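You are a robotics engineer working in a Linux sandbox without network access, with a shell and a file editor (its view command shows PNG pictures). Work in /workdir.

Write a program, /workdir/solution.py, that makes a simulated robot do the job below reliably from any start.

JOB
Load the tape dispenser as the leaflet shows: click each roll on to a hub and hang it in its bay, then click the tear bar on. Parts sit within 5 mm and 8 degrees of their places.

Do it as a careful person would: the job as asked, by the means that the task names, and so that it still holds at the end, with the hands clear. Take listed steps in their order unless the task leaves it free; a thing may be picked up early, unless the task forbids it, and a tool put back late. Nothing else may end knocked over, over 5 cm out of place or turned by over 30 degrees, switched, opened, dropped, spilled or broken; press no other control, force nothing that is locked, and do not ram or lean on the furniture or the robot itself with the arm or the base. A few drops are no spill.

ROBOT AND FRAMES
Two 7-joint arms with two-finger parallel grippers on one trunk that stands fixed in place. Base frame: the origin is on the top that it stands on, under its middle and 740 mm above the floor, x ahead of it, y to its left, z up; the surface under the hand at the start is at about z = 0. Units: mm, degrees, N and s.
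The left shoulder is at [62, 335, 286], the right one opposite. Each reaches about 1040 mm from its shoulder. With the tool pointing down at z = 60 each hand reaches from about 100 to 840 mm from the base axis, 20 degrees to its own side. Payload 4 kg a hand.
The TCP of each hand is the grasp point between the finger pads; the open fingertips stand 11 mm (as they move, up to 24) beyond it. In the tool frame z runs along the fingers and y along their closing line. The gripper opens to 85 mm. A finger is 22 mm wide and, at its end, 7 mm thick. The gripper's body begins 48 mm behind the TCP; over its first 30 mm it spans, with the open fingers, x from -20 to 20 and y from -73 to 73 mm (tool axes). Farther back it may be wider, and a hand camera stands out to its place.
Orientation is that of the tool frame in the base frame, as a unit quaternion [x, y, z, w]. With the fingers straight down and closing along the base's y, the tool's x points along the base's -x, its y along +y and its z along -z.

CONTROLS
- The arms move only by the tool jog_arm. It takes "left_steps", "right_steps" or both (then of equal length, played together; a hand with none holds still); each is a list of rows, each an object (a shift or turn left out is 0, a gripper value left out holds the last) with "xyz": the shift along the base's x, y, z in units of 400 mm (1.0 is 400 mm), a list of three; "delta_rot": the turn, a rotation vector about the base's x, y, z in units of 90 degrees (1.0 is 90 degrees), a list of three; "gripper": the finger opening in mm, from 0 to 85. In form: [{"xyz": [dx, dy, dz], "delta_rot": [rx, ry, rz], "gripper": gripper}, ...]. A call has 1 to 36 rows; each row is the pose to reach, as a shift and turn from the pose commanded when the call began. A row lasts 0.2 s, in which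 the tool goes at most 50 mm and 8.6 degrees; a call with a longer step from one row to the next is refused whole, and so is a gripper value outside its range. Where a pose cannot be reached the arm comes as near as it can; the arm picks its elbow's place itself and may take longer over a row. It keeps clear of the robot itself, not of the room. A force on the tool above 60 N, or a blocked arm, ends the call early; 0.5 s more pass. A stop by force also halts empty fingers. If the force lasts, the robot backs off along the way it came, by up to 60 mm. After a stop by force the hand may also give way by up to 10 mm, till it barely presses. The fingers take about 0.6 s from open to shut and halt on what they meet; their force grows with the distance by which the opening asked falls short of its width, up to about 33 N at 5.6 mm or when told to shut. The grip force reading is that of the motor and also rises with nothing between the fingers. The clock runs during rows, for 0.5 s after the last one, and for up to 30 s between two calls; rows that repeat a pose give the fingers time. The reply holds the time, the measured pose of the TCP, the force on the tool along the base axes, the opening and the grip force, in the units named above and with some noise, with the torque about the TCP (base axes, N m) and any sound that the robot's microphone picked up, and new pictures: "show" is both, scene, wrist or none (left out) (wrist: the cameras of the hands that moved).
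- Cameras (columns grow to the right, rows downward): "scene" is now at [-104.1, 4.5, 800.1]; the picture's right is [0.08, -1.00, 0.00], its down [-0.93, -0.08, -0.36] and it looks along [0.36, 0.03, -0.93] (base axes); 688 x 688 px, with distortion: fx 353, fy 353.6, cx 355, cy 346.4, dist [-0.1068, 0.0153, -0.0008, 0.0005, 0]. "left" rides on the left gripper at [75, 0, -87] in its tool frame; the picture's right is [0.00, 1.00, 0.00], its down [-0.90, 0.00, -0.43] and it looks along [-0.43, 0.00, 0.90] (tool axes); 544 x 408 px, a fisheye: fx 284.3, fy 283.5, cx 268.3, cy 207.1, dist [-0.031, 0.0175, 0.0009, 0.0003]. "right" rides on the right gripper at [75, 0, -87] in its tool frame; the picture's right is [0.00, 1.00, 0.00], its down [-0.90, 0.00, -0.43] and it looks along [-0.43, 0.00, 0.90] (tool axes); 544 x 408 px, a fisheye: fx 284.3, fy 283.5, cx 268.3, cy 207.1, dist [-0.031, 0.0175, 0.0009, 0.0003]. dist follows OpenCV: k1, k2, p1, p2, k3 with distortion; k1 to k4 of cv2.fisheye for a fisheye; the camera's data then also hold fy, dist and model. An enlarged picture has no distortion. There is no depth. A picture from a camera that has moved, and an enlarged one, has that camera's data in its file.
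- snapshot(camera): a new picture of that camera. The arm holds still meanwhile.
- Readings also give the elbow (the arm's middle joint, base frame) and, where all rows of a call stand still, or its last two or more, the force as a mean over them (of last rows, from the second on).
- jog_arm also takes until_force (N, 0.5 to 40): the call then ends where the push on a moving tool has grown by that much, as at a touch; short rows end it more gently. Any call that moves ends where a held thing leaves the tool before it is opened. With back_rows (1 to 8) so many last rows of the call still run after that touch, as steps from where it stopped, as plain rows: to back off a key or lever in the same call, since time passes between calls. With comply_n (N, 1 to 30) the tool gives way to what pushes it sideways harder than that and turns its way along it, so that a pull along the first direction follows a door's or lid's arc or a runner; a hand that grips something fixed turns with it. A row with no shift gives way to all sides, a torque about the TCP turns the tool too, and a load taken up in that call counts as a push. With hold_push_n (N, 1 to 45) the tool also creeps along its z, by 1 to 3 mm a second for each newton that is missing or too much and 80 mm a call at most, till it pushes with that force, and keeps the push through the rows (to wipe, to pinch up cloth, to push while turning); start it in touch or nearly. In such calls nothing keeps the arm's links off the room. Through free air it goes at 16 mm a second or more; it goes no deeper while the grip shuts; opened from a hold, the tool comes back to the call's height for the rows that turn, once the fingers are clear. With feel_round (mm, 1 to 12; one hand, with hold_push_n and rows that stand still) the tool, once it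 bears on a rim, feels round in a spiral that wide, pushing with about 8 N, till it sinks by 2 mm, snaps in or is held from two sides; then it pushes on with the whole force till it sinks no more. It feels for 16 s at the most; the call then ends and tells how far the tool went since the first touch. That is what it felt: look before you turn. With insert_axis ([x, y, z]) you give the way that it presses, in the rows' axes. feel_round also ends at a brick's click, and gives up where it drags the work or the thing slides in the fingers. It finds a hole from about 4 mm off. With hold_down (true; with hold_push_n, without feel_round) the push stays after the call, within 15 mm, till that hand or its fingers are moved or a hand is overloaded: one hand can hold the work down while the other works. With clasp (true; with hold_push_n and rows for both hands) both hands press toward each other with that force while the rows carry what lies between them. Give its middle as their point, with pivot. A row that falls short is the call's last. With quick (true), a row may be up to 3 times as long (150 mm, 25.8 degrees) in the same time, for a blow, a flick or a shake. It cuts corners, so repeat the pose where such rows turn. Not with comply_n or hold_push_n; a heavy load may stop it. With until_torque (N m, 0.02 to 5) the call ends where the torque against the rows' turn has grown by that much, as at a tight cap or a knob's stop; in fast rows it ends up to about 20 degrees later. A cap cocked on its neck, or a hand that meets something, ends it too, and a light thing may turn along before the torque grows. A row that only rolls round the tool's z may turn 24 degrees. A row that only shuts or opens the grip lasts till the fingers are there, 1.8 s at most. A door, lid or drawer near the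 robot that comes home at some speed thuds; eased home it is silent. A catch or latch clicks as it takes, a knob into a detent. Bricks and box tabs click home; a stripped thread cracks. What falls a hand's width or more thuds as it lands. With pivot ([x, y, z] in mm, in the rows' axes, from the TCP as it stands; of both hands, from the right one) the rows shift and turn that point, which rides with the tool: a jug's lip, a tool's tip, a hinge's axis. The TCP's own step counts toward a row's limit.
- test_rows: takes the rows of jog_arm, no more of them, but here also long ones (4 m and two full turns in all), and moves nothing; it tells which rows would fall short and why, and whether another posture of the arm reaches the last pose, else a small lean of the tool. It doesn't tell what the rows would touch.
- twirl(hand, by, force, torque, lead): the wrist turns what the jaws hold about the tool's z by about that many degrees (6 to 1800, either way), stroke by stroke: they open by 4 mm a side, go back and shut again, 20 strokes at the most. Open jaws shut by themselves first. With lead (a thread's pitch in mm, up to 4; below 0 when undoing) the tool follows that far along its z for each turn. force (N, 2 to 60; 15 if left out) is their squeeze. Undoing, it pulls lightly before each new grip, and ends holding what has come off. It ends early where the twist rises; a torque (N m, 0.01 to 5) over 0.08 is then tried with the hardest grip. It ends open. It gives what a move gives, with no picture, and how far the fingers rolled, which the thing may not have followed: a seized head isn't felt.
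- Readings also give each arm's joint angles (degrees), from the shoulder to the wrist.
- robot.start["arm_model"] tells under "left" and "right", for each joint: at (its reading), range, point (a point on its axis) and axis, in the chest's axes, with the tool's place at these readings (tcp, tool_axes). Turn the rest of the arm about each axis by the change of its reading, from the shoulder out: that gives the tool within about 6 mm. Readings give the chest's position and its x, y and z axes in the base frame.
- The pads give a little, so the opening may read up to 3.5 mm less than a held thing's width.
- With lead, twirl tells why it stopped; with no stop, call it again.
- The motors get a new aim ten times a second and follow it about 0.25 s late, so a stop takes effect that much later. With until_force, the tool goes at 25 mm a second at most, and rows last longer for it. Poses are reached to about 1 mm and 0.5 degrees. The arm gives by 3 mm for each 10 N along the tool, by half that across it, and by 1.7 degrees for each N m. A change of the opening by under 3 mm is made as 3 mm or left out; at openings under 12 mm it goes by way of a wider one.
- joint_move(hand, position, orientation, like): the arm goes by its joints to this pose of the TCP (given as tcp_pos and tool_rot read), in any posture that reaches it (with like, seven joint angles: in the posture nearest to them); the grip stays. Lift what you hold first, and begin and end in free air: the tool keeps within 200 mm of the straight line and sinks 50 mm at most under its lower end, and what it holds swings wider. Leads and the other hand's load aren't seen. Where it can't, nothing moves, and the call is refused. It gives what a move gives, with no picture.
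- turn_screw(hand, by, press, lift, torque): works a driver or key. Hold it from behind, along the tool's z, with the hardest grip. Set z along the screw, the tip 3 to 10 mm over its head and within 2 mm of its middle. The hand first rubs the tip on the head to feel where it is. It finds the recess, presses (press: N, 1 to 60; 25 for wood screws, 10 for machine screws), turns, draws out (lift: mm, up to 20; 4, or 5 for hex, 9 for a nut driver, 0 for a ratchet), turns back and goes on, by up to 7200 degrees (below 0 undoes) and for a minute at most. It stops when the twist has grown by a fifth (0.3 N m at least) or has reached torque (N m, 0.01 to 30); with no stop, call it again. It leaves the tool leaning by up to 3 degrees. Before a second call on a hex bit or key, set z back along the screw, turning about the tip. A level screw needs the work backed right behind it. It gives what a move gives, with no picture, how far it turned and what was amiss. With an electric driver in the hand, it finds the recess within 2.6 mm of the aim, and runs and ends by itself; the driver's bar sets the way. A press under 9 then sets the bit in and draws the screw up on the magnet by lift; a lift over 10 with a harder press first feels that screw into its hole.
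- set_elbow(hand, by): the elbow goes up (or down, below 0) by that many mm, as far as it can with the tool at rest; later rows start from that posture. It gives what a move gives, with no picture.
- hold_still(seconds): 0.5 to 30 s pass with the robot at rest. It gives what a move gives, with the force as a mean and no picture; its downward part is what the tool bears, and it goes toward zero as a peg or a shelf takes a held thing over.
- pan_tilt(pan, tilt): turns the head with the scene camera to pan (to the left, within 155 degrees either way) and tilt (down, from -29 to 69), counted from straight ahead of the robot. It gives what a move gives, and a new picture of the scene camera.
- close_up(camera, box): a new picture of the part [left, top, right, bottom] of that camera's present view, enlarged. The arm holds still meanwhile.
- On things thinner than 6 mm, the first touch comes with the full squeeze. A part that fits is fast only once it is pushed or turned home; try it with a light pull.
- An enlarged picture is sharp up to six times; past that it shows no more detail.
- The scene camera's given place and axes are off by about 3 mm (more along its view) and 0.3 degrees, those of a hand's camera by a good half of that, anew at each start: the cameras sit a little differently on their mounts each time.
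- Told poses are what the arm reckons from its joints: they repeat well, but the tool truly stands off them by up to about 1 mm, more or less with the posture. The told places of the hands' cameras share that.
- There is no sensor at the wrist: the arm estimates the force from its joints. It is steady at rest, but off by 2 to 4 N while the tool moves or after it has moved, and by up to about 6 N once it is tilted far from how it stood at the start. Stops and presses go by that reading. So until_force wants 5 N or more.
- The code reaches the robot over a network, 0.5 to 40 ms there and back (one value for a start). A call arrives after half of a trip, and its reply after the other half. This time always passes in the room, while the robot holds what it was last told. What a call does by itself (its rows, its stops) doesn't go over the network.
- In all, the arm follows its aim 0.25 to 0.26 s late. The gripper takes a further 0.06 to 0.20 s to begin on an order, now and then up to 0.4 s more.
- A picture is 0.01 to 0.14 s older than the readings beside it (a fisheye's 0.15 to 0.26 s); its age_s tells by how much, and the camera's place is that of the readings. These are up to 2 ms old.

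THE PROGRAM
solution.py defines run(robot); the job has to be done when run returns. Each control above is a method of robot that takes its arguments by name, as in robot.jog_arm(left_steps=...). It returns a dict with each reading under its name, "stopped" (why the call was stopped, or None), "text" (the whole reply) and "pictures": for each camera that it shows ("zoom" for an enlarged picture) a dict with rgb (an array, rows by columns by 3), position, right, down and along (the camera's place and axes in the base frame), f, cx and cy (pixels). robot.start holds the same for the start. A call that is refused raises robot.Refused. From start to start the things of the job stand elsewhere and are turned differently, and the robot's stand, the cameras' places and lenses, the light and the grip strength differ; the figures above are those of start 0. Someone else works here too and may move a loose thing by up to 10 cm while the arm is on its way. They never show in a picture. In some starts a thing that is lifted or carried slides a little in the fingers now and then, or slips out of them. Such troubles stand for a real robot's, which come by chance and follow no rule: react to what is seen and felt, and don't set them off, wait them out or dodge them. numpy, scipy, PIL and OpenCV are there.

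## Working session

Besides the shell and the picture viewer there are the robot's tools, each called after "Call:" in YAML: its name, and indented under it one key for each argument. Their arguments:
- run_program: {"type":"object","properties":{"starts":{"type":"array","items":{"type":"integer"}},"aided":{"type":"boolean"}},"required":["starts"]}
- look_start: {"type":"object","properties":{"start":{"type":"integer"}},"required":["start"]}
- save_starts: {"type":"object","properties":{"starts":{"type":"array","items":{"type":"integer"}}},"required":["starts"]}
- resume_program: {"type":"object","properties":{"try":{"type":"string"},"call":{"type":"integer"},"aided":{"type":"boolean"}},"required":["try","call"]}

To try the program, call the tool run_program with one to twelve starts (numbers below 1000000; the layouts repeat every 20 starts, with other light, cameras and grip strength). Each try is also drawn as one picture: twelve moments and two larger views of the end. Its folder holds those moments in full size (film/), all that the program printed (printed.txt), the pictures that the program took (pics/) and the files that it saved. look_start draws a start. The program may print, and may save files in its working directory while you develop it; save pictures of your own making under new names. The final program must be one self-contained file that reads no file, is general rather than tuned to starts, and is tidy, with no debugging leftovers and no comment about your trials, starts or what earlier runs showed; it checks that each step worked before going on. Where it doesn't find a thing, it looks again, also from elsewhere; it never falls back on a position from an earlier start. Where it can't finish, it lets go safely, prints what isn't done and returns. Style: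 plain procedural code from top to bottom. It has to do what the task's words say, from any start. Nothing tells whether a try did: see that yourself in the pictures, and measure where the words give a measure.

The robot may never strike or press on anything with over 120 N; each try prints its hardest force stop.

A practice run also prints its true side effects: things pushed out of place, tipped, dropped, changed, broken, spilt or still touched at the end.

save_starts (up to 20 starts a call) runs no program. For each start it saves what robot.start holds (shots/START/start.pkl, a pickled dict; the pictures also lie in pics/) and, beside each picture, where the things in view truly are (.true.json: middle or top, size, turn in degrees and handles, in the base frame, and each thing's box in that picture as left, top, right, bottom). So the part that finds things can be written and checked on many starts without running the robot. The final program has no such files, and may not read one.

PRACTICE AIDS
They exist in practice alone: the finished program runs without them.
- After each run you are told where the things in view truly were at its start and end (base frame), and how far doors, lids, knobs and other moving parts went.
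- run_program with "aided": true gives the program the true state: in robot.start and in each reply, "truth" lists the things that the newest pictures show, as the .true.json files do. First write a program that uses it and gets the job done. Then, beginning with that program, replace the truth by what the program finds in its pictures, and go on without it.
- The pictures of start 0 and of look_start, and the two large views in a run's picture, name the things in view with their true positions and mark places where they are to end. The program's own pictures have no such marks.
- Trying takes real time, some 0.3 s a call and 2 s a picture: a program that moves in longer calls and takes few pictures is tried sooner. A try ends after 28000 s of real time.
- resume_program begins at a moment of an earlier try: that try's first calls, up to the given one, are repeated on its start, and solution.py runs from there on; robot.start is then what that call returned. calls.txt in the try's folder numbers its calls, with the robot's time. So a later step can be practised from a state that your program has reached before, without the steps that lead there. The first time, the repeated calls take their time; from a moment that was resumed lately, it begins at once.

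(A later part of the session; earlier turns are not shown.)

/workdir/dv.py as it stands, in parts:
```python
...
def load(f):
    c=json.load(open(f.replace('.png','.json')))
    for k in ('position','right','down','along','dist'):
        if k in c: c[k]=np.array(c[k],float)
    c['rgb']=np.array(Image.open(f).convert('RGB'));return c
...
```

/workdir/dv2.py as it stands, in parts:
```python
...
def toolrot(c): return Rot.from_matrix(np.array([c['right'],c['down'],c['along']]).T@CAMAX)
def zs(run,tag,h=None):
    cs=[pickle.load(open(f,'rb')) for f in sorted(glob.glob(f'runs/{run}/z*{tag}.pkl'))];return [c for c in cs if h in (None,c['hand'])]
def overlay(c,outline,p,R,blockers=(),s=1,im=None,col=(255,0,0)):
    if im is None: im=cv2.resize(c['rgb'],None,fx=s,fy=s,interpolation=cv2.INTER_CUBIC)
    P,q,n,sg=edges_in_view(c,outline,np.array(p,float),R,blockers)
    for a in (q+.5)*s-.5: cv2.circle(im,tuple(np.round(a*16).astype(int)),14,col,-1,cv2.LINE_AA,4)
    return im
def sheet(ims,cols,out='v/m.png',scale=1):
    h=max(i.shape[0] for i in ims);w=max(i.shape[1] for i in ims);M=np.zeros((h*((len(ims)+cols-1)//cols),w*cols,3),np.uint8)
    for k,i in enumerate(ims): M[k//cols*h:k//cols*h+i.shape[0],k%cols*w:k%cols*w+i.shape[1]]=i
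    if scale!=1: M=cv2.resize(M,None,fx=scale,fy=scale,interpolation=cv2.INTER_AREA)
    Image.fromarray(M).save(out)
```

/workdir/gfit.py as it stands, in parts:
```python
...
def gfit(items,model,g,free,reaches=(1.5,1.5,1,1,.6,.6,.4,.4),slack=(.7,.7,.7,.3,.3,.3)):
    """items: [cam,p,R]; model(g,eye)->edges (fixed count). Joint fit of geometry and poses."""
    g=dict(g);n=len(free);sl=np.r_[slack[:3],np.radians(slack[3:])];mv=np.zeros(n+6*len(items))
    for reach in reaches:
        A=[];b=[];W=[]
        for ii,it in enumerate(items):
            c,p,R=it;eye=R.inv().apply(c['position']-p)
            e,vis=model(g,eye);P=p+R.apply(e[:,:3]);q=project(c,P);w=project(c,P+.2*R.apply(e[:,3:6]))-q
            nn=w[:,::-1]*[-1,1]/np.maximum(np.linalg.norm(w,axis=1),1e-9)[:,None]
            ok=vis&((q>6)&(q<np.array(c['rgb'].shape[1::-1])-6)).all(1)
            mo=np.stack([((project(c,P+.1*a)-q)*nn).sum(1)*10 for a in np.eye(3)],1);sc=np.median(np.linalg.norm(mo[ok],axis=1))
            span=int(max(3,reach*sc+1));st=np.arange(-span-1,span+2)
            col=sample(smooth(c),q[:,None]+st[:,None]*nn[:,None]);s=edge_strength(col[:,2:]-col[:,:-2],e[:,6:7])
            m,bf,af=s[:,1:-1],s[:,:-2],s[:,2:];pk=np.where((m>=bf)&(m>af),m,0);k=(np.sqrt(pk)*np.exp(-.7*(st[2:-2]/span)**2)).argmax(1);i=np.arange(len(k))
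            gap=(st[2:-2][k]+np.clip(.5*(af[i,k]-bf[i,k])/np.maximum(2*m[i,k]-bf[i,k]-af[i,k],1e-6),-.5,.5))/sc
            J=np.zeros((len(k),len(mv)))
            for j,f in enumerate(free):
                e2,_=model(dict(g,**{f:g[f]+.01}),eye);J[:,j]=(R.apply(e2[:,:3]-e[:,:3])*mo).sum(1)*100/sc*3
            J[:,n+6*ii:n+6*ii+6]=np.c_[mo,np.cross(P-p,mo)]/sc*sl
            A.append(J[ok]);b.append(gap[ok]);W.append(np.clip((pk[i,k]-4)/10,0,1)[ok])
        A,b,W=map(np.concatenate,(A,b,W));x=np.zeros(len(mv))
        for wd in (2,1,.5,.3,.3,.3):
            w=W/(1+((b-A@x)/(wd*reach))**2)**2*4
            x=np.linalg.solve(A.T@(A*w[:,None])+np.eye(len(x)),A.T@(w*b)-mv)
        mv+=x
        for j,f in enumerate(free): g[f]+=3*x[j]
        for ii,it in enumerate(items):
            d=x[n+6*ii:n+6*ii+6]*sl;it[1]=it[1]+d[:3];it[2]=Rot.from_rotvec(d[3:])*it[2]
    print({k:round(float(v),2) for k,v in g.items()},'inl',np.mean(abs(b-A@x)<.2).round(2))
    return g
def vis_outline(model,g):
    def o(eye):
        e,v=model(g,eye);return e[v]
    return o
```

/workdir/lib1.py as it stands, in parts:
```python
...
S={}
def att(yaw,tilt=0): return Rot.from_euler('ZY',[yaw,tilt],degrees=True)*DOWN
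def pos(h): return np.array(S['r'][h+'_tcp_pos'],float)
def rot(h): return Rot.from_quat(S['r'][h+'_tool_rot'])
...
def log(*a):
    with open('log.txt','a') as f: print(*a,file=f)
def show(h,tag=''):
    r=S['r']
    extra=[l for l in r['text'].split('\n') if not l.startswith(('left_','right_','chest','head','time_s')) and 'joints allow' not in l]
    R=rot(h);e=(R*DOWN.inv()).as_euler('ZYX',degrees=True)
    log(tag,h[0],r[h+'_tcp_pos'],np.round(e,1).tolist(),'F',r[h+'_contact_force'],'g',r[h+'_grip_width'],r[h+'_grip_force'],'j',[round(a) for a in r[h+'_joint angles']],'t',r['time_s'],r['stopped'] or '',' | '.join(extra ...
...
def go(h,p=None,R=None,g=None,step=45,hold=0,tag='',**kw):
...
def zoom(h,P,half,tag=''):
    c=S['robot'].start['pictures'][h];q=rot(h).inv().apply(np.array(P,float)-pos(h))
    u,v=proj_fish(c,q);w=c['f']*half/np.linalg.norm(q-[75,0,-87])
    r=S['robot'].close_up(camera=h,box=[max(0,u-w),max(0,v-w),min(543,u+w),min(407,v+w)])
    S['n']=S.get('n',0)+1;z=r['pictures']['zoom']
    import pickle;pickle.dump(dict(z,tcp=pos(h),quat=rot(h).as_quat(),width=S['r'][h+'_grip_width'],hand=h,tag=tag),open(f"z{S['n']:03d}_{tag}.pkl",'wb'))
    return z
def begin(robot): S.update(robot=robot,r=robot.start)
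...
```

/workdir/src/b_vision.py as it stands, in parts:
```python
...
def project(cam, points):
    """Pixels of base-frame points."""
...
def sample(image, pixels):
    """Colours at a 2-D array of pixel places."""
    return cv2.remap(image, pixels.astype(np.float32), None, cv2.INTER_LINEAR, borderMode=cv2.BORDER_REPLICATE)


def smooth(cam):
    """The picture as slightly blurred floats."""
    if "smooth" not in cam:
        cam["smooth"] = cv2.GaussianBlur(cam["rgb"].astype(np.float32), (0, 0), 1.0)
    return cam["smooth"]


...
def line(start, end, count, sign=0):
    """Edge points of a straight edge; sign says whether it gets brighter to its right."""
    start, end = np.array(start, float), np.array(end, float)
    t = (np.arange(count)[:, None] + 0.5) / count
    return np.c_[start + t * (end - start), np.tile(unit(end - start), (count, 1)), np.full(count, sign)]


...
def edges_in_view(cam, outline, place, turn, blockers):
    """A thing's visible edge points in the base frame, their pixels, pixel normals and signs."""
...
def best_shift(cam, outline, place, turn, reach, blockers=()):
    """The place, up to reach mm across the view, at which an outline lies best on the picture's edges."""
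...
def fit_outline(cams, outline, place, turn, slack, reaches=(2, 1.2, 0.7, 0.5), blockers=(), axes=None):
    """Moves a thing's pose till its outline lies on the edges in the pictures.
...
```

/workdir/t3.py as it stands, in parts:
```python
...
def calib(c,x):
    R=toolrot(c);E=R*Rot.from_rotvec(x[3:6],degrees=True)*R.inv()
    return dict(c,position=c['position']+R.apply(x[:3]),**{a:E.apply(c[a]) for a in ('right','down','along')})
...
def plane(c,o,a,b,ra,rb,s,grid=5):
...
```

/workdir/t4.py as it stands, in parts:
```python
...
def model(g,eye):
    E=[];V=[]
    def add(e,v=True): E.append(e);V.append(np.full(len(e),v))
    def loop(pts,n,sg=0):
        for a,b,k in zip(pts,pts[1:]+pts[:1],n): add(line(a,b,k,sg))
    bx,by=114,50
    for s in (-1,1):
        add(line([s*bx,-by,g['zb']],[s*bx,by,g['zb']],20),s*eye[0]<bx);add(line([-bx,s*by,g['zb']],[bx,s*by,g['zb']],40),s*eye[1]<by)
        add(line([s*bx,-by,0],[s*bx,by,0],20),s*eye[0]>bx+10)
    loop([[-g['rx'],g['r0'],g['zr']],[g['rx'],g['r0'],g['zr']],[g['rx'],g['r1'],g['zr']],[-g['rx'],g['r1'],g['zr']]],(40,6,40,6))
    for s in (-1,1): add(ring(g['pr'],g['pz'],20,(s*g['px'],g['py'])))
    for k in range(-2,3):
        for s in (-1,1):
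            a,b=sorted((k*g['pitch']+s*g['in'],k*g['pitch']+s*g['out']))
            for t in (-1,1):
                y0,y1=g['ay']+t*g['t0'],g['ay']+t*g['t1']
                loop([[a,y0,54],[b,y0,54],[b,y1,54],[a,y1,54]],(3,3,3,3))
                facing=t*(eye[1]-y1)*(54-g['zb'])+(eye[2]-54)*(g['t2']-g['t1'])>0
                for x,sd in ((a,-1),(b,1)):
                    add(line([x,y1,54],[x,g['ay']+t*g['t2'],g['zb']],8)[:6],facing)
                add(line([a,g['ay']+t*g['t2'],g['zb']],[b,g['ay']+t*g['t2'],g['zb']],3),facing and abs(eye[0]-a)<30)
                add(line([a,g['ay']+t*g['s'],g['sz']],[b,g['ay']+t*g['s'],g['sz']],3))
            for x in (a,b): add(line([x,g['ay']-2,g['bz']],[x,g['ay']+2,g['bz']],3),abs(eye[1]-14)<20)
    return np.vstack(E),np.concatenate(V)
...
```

View /workdir/v/m.png

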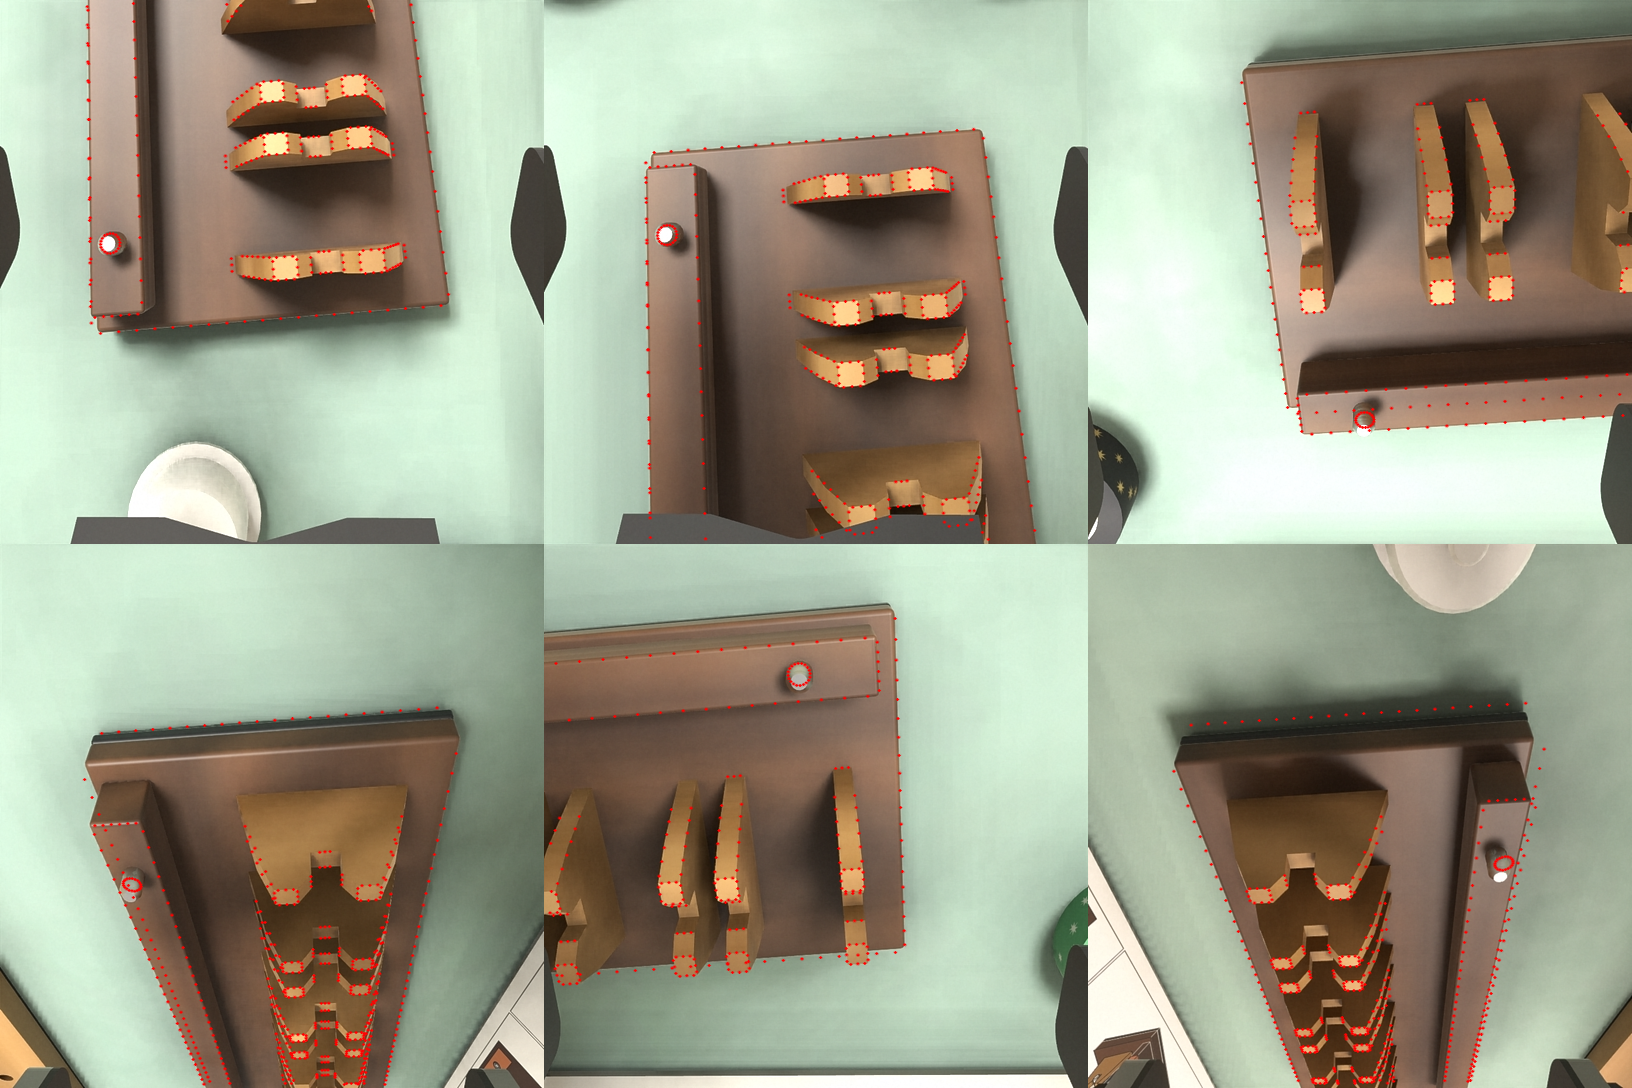

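```bash
cd /workdir; sed -i "s/bx,by=114,50/bx,by=g['bx'],g['by']/; s/g=dict(zb=16,.*bz=42.5);/g=dict(bx=114,by=50,zb=15,zc=16,rx=108,r0=-46,r1=-33,zr=34,pr=1.8,pz=43,px=90,py=-39.5,pitch=42,ay=14.5,t0=7.3,t1=13,t2=24,s=3.8,sz=49,bz=41.2);/; s/g\['t2'\],g\['zb'\]/g['t2'],g['zc']/g; s/^sheet.*/sheet([overlay(c,vis_outline(model,g),p,Q) for c,p,Q in [items[i] for i in (0,5,6)]],3)/; s/^        add(line(\[s\*bx,-by,0.*//" t4.py; python3 t4.py; cat > t5.py <<'E'
from gfit import *
from t3 import calib,X
def model(g,eye):
    E=[]
    for s in (-1,1):
        a,b=s*g['a'],s*g['b']
        E+=[line([g['x'],a,g['z0']],[g['x'],a,g['z1']-5],20,s),line([g['x'],b,g['z0']],[g['x'],b,g['z1']-12],20,-s),line([g['x'],a,g['z0']],[g['x'],b,g['z0']],8,-s),
            line([g['x']-.6,a,g['z1']],[g['x']-.6,b,g['z1']],8),line([-g['x2'],s*g['i'],g['z0']+8],[-g['x2'],s*g['i'],g['z1']-3],14),line([-7,s*g['i'],g['z2']],[7,s*g['i'],g['z2']],10)]
    E=np.vstack(E);return E,np.ones(len(E),bool)
g=dict(x=11,x2=11,a=43.9,b=49,i=42.6,z0=-26.5,z1=9.5,z2=11)
items=[]
for h,x in (('right',X),('left',np.array([-2.09,.69,-.63,0,-.25,.25]))):
    for c in zs('007_start5','fing',h): items.append([calib(c,x),c['tcp'],toolrot(c)])
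ims=[overlay(c,vis_outline(model,g),p,Q,s=2)[350:750] for c,p,Q in items[:1]]
g=gfit(items[:2],model,g,list(g),slack=(.02,)*6)
ims+=[overlay(c,vis_outline(model,g),p,Q,s=2)[350:750] for c,p,Q in items[:3]]
sheet(ims,1,'v/m2.png')
E
python3 t5.py
```

```text
{'bx': 113.84, 'by': 50.65, 'zb': 14.51, 'zc': 18.69, 'rx': 107.8, 'r0': -45.93, 'r1': -32.79, 'zr': 33.96, 'pr': 1.8, 'pz': 43.02, 'px': 89.87, 'py': -39.27, 'pitch': 41.93, 'ay': 14.61, 't0': 7.34, 't1': 13.01, 't2': 24.95, 's': 3.86, 'sz': 48.96, 'bz': 41.3, 'in': 11.92, 'out': 17.04} inl 0.8
{'bx': 113.8, 'by': 50.67, 'zb': 14.51, 'zc': 18.79, 'rx': 107.78, 'r0': -45.92, 'r1': -32.78, 'zr': 33.97, 'pr': 1.8, 'pz': 43.01, 'px': 89.85, 'py': -39.27, 'pitch': 41.92, 'ay': 14.61, 't0': 7.34, 't1': 13.01, 't2': 24.96, 's': 3.86, 'sz': 48.97, 'bz': 41.33, 'in': 11.92, 'out': 17.04} inl 0.8
[426.25  41.28   0.04 -85.49   0.1    0.06]
{'x': 10.24, 'x2': 11.23, 'a': 44.55, 'b': 49.66, 'i': 42.59, 'z0': -25.52, 'z1': 9.49, 'z2': 11.36} inl 0.7
```

View /workdir/v/m2.png

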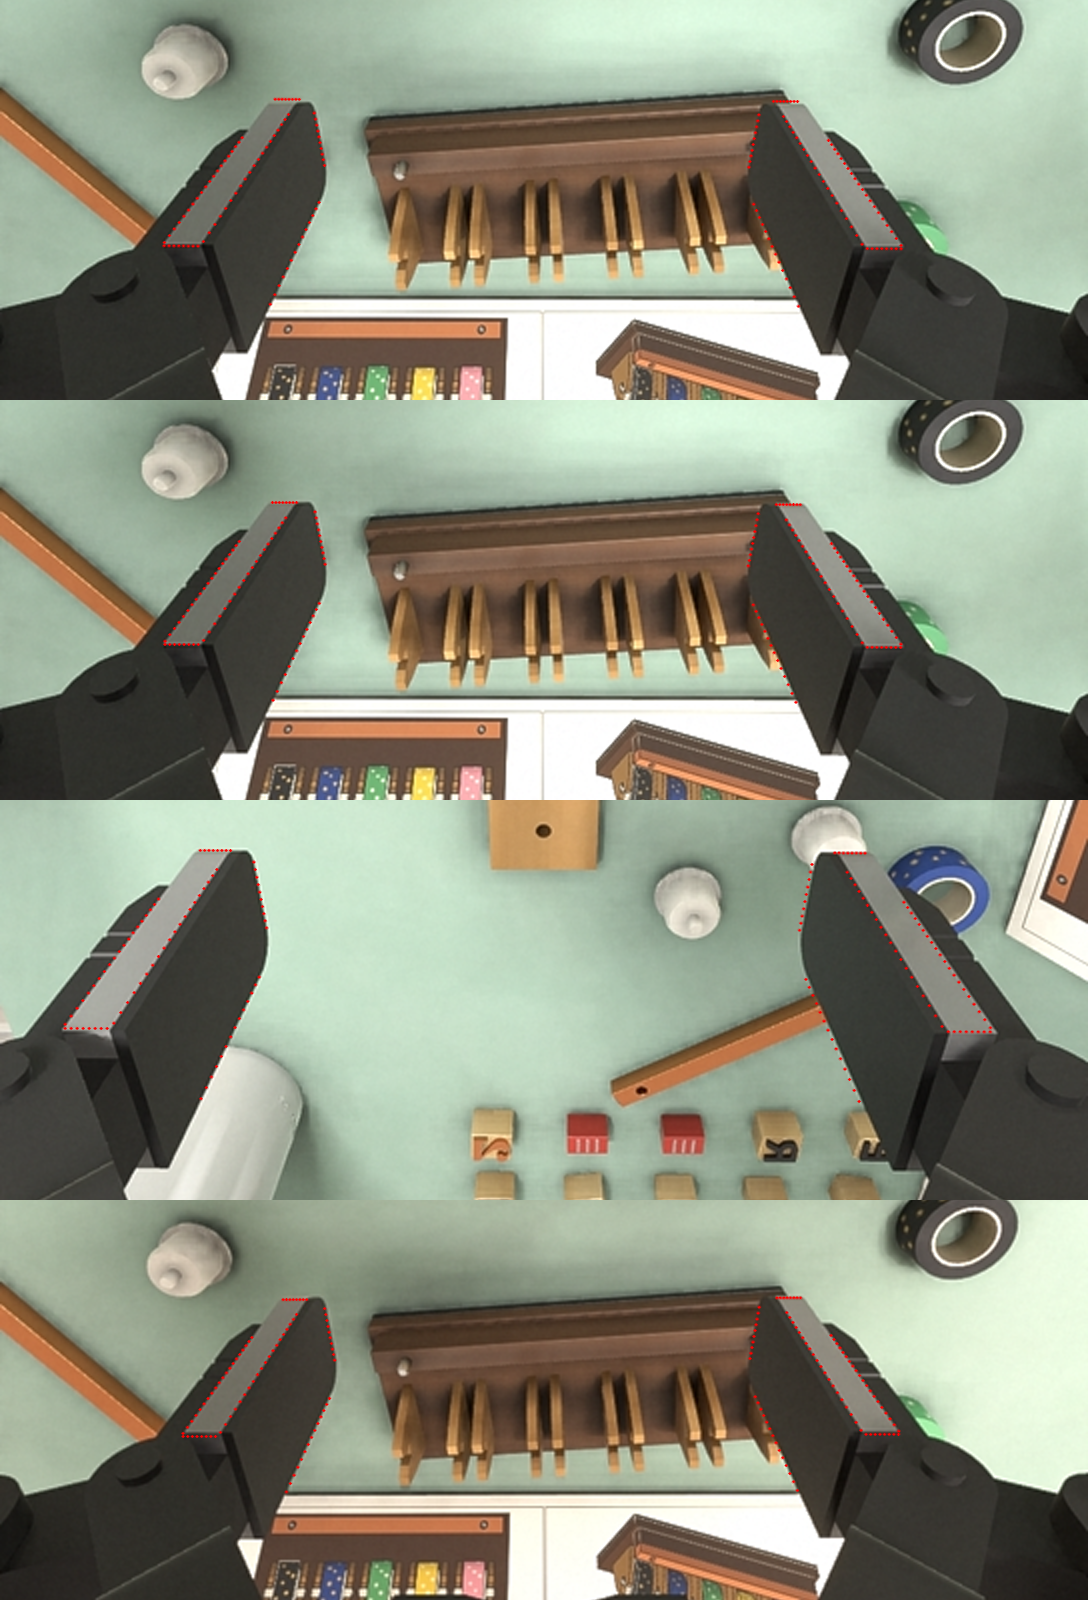

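```bash
cd /workdir; cat > t6.py <<'E'
from gfit import *
from t3 import calib,X
def model(g,eye):
    E=[]
    for s in (-1,1):
        a,b=s*g['a'],s*g['b']
        E+=[line([g['x'],a,g['z0']],[g['x'],a,g['z1']-5],20,-s),line([g['x'],b,g['z0']],[g['x'],b,g['z1']-12],20,s),line([g['x'],a,g['z0']],[g['x'],b,g['z0']],10,s),
            line([g['x']-.6,a,g['z1']],[g['x']-.6,b,g['z1']],8),line([-g['x2'],s*g['i'],g['z0']+8],[-g['x2'],s*g['i'],g['z1']-3],14,s),line([-7,s*g['i'],g['z2']],[7,s*g['i'],g['z2']],10,-s)]
    E=np.vstack(E);return E,np.ones(len(E),bool)
g=dict(x=10.6,x2=11,a=44.3,b=49.4,i=42.6,z0=-26,z1=9.5,z2=11.2)
zi=[]
for run,h in (('007_start5','right'),('007_start5','left')):
    for c in zs(run,'fing',h): zi.append(c)
st=[pickle.load(open(f'shots/{i}/start.pkl','rb'))['pictures'][h] for i in range(20) for h in ('left','right')]
def fitall(cs,g):
    out=[]
    for c in cs:
        R=toolrot(c);p0=c['position']-R.apply([75,0,-87]);o=vis_outline(model,g)
        p,sc=best_shift(c,o,p0,R,6);p,Q,sh=fit_outline([c],o,p,R,[3,3,3,.2,.2,.2],(2.5,2,1.2,.7,.5,.5));out.append([c,p,Q,R.inv().apply(p0-p),sh,(R.inv()*Q).as_rotvec(degrees=True)])
    return out
for flip in (1,):
    o=fitall(zi,g);print([ (x[3],round(x[4],2)) for x in o])
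c=zi[0];R=toolrot(c);P,q,n,sg=edges_in_view(c,vis_outline(model,g),o[0][1],o[0][2],());d=(sample(smooth(c),(q+2*n)[None])-sample(smooth(c),(q-2*n)[None]))[0].sum(1)
k=0
for m in (20,20,10,8,14,10)*2: print(sg[k],np.median(d[k:k+m]).round(),end=' | ');k+=m
items=[x[:3] for x in o];g=gfit(items,model,g,['a','b','z0','z1','z2','x'],slack=(.5,.5,.5,.2,.2,.2))
o=fitall(zi,g);print([ (x[3],round(x[4],2),x[5]) for x in o])
o=fitall(st,g);A=np.array([np.r_[x[3],x[4]] for x in o]);print(A.mean(0),A.std(0),A.min(0),A[10:12])
E
python3 t6.py
```

```text
[(array([4.32, 1.78, 1.97]), 0.27), (array([4.33, 1.77, 1.53]), 0.29), (array([-2.2 ,  0.45, -1.39]), 0.82), (array([-2.02,  0.48, -1.3 ]), 0.35)]
1.0 2.0 | -1.0 -170.0 | -1.0 -11.0 | 0.0 0.0 | -1.0 9.0 | 1.0 201.0 | -1.0 -2.0 | 1.0 226.0 | 1.0 15.0 | 0.0 -3.0 | 1.0 -54.0 | -1.0 -91.0 | {'x': 10.6, 'x2': 11.0, 'a': 44.31, 'b': 49.41, 'i': 42.6, 'z0': -25.96, 'z1': 9.1, 'z2': 11.24} inl 0.66
[(array([4.35, 1.78, 1.98]), 0.25, array([-0.01,  0.  ,  0.  ])), (array([4.36, 1.77, 1.55]), 0.28, array([-0.03, -0.  ,  0.02])), (array([-2.19,  0.46, -1.38]), 0.81, array([ 0.03,  0.  , -0.03])), (array([-2.13,  0.46, -1.38]), 0.35, array([ 0.03, -0.  , -0.03]))]
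[-0.71  0.3  -1.66  0.38] [1.84 3.12 2.11 0.17] [-4.64 -6.07 -6.42  0.2 ] [[-0.96 -0.22 -3.39  0.41]
 [-1.82 -2.55 -1.82  0.28]]
```

```bash
cd /workdir; python3 - <<'E'
s=open('t6.py').read()
s=s.replace("-5],20,-s)","-5],20,s)").replace("-12],20,s)","-12],20,-s)").replace("['z0']],10,s)","['z0']],10,-s)").replace("-3],14,s)","-3],14,-s)")
open('t6.py','w').write(s)
E
python3 t6.py
```

```text
[(array([-2.78,  1.57,  1.54]), 0.93), (array([-2.75,  1.59,  1.62]), 0.98), (array([-2.2 ,  0.45, -1.38]), 0.92), (array([-2.16,  0.45, -1.41]), 0.96)]
-1.0 -176.0 | 1.0 181.0 | 1.0 174.0 | 0.0 74.0 | 1.0 342.0 | 1.0 280.0 | 1.0 246.0 | -1.0 -254.0 | -1.0 -185.0 | 0.0 -32.0 | -1.0 -172.0 | -1.0 -108.0 | {'x': 10.55, 'x2': 11.0, 'a': 44.37, 'b': 49.46, 'i': 42.6, 'z0': -25.92, 'z1': 9.18, 'z2': 11.29} inl 0.96
[(array([-2.75,  1.58,  1.54]), 0.97, array([-0.06,  0.01,  0.05])), (array([-2.74,  1.6 ,  1.54]), 0.97, array([-0.06,  0.02,  0.05])), (array([-2.17,  0.46, -1.37]), 0.92, array([ 0.05,  0.01, -0.05])), (array([-2.14,  0.45, -1.4 ]), 1.0, array([ 0.05, -0.01, -0.04]))]
[-0.63  0.05 -0.44  0.95] [1.55 0.9  1.87 0.06] [-3.88 -2.07 -4.82  0.63] [[-2.31  0.62 -1.38  1.  ]
 [-2.88  1.71  1.57  0.98]]
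```

```bash
cd /workdir; cat > t7.py <<'E'
from dv2 import *
from t3 import plane
ims=[]
for i in (0,10,16):
    c=pickle.load(open(f'shots/{i}/start.pkl','rb'))['pictures']['scene']
    x=np.arange(900,-500,-3.5);y=np.arange(1000,-1000,-3.5);Y,X=np.meshgrid(y,x)
    im=sample(c['rgb'],project(c,np.stack([X,Y,0*X],-1))).copy()
    for t in range(-800,1000,200):
        cv2.putText(im,str(t),(int((1000-t)/3.5),10),0,.35,(255,0,0));cv2.line(im,(int((1000-t)/3.5),0),(int((1000-t)/3.5),400),(255,0,0),1)
        cv2.putText(im,str(t),(0,int((900-t)/3.5)),0,.35,(255,0,0))
    ims.append(im)
ims+=[cv2.resize(np.array(Image.open(f'shots/{i}/pics/000_scene.png')),(400,400),interpolation=cv2.INTER_AREA) for i in (10,16,5)]
sheet(ims,3)
E
python3 t7.py
```

```text
(no output)
```

View /workdir/v/m.png

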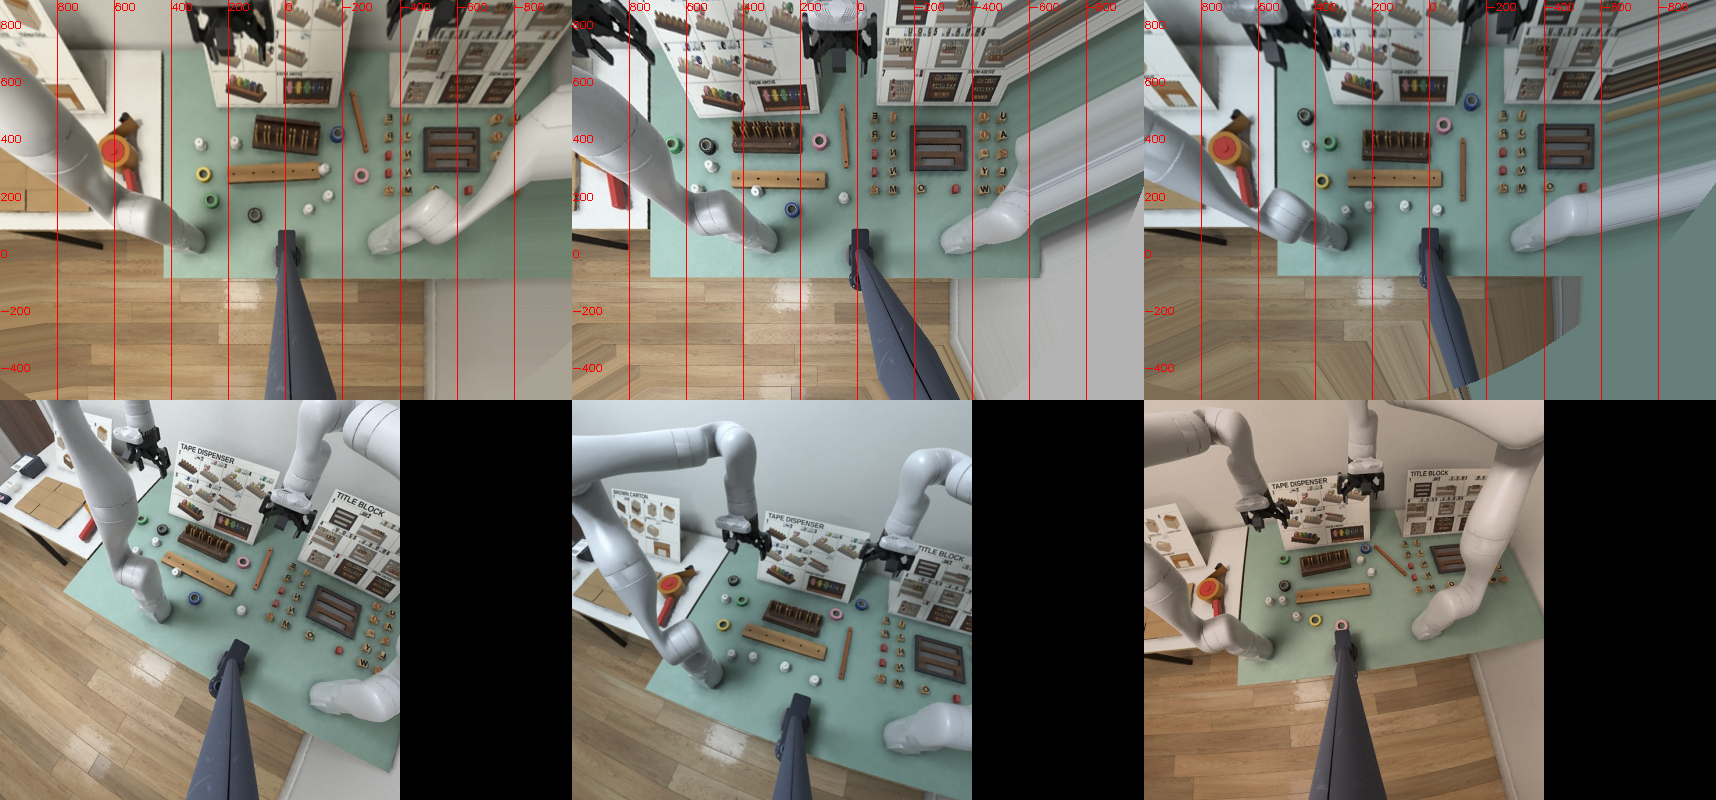

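```bash
cd /workdir; cat lib1.py > solution.py; cat >> solution.py <<'E'
def run(robot):
    begin(robot)
    go('left',[330,450,400],att(60))
    go('right',[300,-250,330],att(-90),hold=2)
    go('right',[330,-200,250],att(-200,-40),hold=3);zoom('right',[0,0,200],400,'a')
    go('right',[430,-330,330],att(-270,0),hold=3)
    go('right',[430,-300,250],att(-270,-45),hold=3);zoom('right',[560,0,130],250,'a')
    go('right',[400,-300,330],att(-180,0),hold=3)
    for like in ([10,20,-30,100,10,60,-20],[-20,40,-80,100,30,70,0],[-150,-20,-170,100,10,60,-20],[10,20,-30,100,10,60,-20]):
        try:
            S['r']=robot.joint_move(hand='right',position=[400,-200,250],orientation=list(att(-120).as_quat()),like=like);show('right','jm')
            log(S['r']['right_elbow'])
        except robot.Refused as e: log('refused',e)
    go('right',[400,-200,150],hold=2);go('right',[400,-200,250],hold=2)
    for x in (140,110,90,70,50,30):
      for yaw in (-90,-180):
        R=att(yaw);r=robot.test_rows(right_steps=[{'xyz':list((np.array([x,0,z])-pos('right'))/400),'delta_rot':list((R*rot('right').inv()).as_rotvec(degrees=True)/90)} for z in (150,30)]);log(x,yaw,r['text'])
E
```

```text
(no output)
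```

Call:
run_program:
  starts: [4]

```text
start 4: the program ran to its end; ended at 35 s after 26 calls; force stops 0; side effects: none; picture: runs/008_start4/film.png
truly, at the start (base frame, mm): tape dispenser middle [317.0, 12.0, 27.0], turned -95.0 degrees; tape hub middle [248.0, 232.0, 19.0], turned -117.0 degrees; tape hub middle [149.0, 246.0, 19.0], turned -103.0 degrees; tape hub middle [405.0, 260.0, 19.0], turned 147.0 degrees; tape hub middle [109.0, 169.0, 19.0], turned 9.0 degrees; tape hub middle [415.0, -138.0, 19.0], turned 178.0 degrees; pink starry tape roll middle [312.0, -174.0, 10.0], turned -80.0 degrees; yellow starry tape roll middle [319.0, 205.0, 10.0], turned -93.0 degrees; green starry tape roll middle [424.0, 27.0, 10.0], turned -31.0 degrees; blue starry tape roll middle [101.0, 16.0, 10.0], turned 179.0 degrees; black starry tape roll middle [288.0, 340.0, 10.0], turned 39.0 degrees; copper tear bar middle [309.0, -232.0, 6.0], turned -180.0 degrees; tape leaflet middle [578.0, 17.0, 133.0], turned -88.0 degrees; letter e block middle [429.0, -352.0, 12.0], turned -92.0 degrees; letter r block middle [367.0, -352.0, 12.0], turned -90.0 degrees; red line lock middle [305.0, -352.0, 10.0], turned -90.0 degrees
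truly, at the end (base frame, mm): tape dispenser middle [317.0, 12.0, 27.0], turned -95.0 degrees; tape hub middle [248.0, 232.0, 19.0], turned -117.0 degrees; tape hub middle [149.0, 246.0, 19.0], turned -103.0 degrees; tape hub middle [405.0, 260.0, 19.0], turned 147.0 degrees; tape hub middle [109.0, 169.0, 19.0], turned 9.0 degrees; tape hub middle [415.0, -138.0, 19.0], turned 178.0 degrees; pink starry tape roll middle [312.0, -174.0, 10.0], turned -80.0 degrees; yellow starry tape roll middle [319.0, 205.0, 10.0], turned -93.0 degrees; green starry tape roll middle [424.0, 27.0, 10.0], turned -31.0 degrees; blue starry tape roll middle [101.0, 16.0, 10.0], turned 179.0 degrees; black starry tape roll middle [288.0, 340.0, 10.0], turned 39.0 degrees; copper tear bar middle [309.0, -232.0, 6.0], turned -180.0 degrees; letter e block middle [429.0, -352.0, 12.0], turned -92.0 degrees; letter r block middle [367.0, -352.0, 12.0], turned -90.0 degrees; red line lock middle [305.0, -352.0, 10.0], turned -90.0 degrees; tape leaflet middle [578.0, 17.0, 133.0], turned -88.0 degrees
```

```bash
cd /workdir; tail -n +6 runs/008_start4/log.txt | cut -c1-190; python3 -c "
from dv2 import *
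from t3 import plane
cs=zs('008_start4','a')
sheet([cs[0]['rgb'],plane(cs[0],np.zeros(3),np.array([1,0,0]),np.array([0,0,1]),(-150,200),(-20,380),1.36,50),plane(cs[1],np.array([0,-193,0]),np.array([1,0,0]),np.array([0,0,1]),(420,720),(-20,300),1.7,50)],3)"
```

```text
[400.0, -300.0, 330.0] r [399.4, -300.1, 330.4] [-180.0, 0.0, 0.3] F [1.6, 1.2, 2.5] g 85.3 0.0 j [-14, 5, -21, 97, 2, 78, -7] t 19.1  
jm r [400.0, -200.1, 250.2] [-120.0, 0.1, 0.1] F [1.0, -0.8, 0.3] g 85.3 0.0 j [-25, 21, -60, 104, 20, 67, 18] t 21.5  
[187.1, -398.1, 680.9]
jm r [400.2, -200.1, 250.2] [-120.1, -0.2, 0.0] F [1.4, -0.6, 0.3] g 85.3 0.1 j [-32, 31, -78, 103, 32, 73, 4] t 23.1  
[234.0, -450.1, 650.0]
jm r [400.2, -200.4, 249.3] [-119.8, 0.0, 0.2] F [1.7, 0.2, 2.1] g 85.3 0.0 j [-109, -25, -106, 104, -25, 71, 70] t 27.2  
[107.0, -153.1, 665.0]
jm r [400.6, -199.7, 249.5] [-119.8, 0.1, -0.1] F [1.5, -1.1, 1.0] g 85.3 0.0 j [-25, 22, -61, 104, 20, 67, 18] t 31.6  
[191.1, -402.0, 679.2]
[400.0, -200.0, 150.0] r [398.7, -200.2, 150.7] [-119.8, 0.1, -0.1] F [3.1, 1.0, 1.8] g 85.3 0.0 j [-17, 29, -53, 114, 30, 51, 9] t 33.1  
[400.0, -200.0, 250.0] r [400.6, -199.6, 249.6] [-119.8, 0.2, -0.1] F [1.5, 2.3, -0.3] g 85.3 0.1 j [-24, 21, -59, 104, 19, 67, 19] t 34.7  
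140 -90 every row is in reach
140 -180 every row is in reach
110 -90 every row is in reach
110 -180 every row is in reach
90 -90 right hand would fall short: row 2 (row 2: the arm would meet the robot's body; short by 45.0 mm and 0.0 degrees; no clear posture reaches the last pose from here)
90 -180 every row is in reach
70 -90 right hand would fall short: row 2 (row 2: the arm would meet the robot's body; short by 119.0 mm and 0.0 degrees; no clear posture reaches the last pose from here)
70 -180 every row is in reach
50 -90 right hand would fall short: row 1, 2 (row 1: the arm would meet the robot's body; short by 23.0 mm and 2.0 degrees; no clear posture reaches the last pose from here)
50 -180 right hand would fall short: row 2 (row 2: the arm would meet the robot's body; short by 74.0 mm and 0.0 degrees; no clear posture reaches the last pose from here; it does with the t
30 -90 right hand would fall short: row 1, 2 (row 1: the arm would meet the robot's body; short by 44.0 mm and 3.0 degrees; no clear posture reaches the last pose from here)
30 -180 right hand would fall short: row 1, 2 (row 1: the arm would meet the robot's body; short by 11.0 mm and 1.0 degrees; no clear posture reaches the last pose from here)
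```

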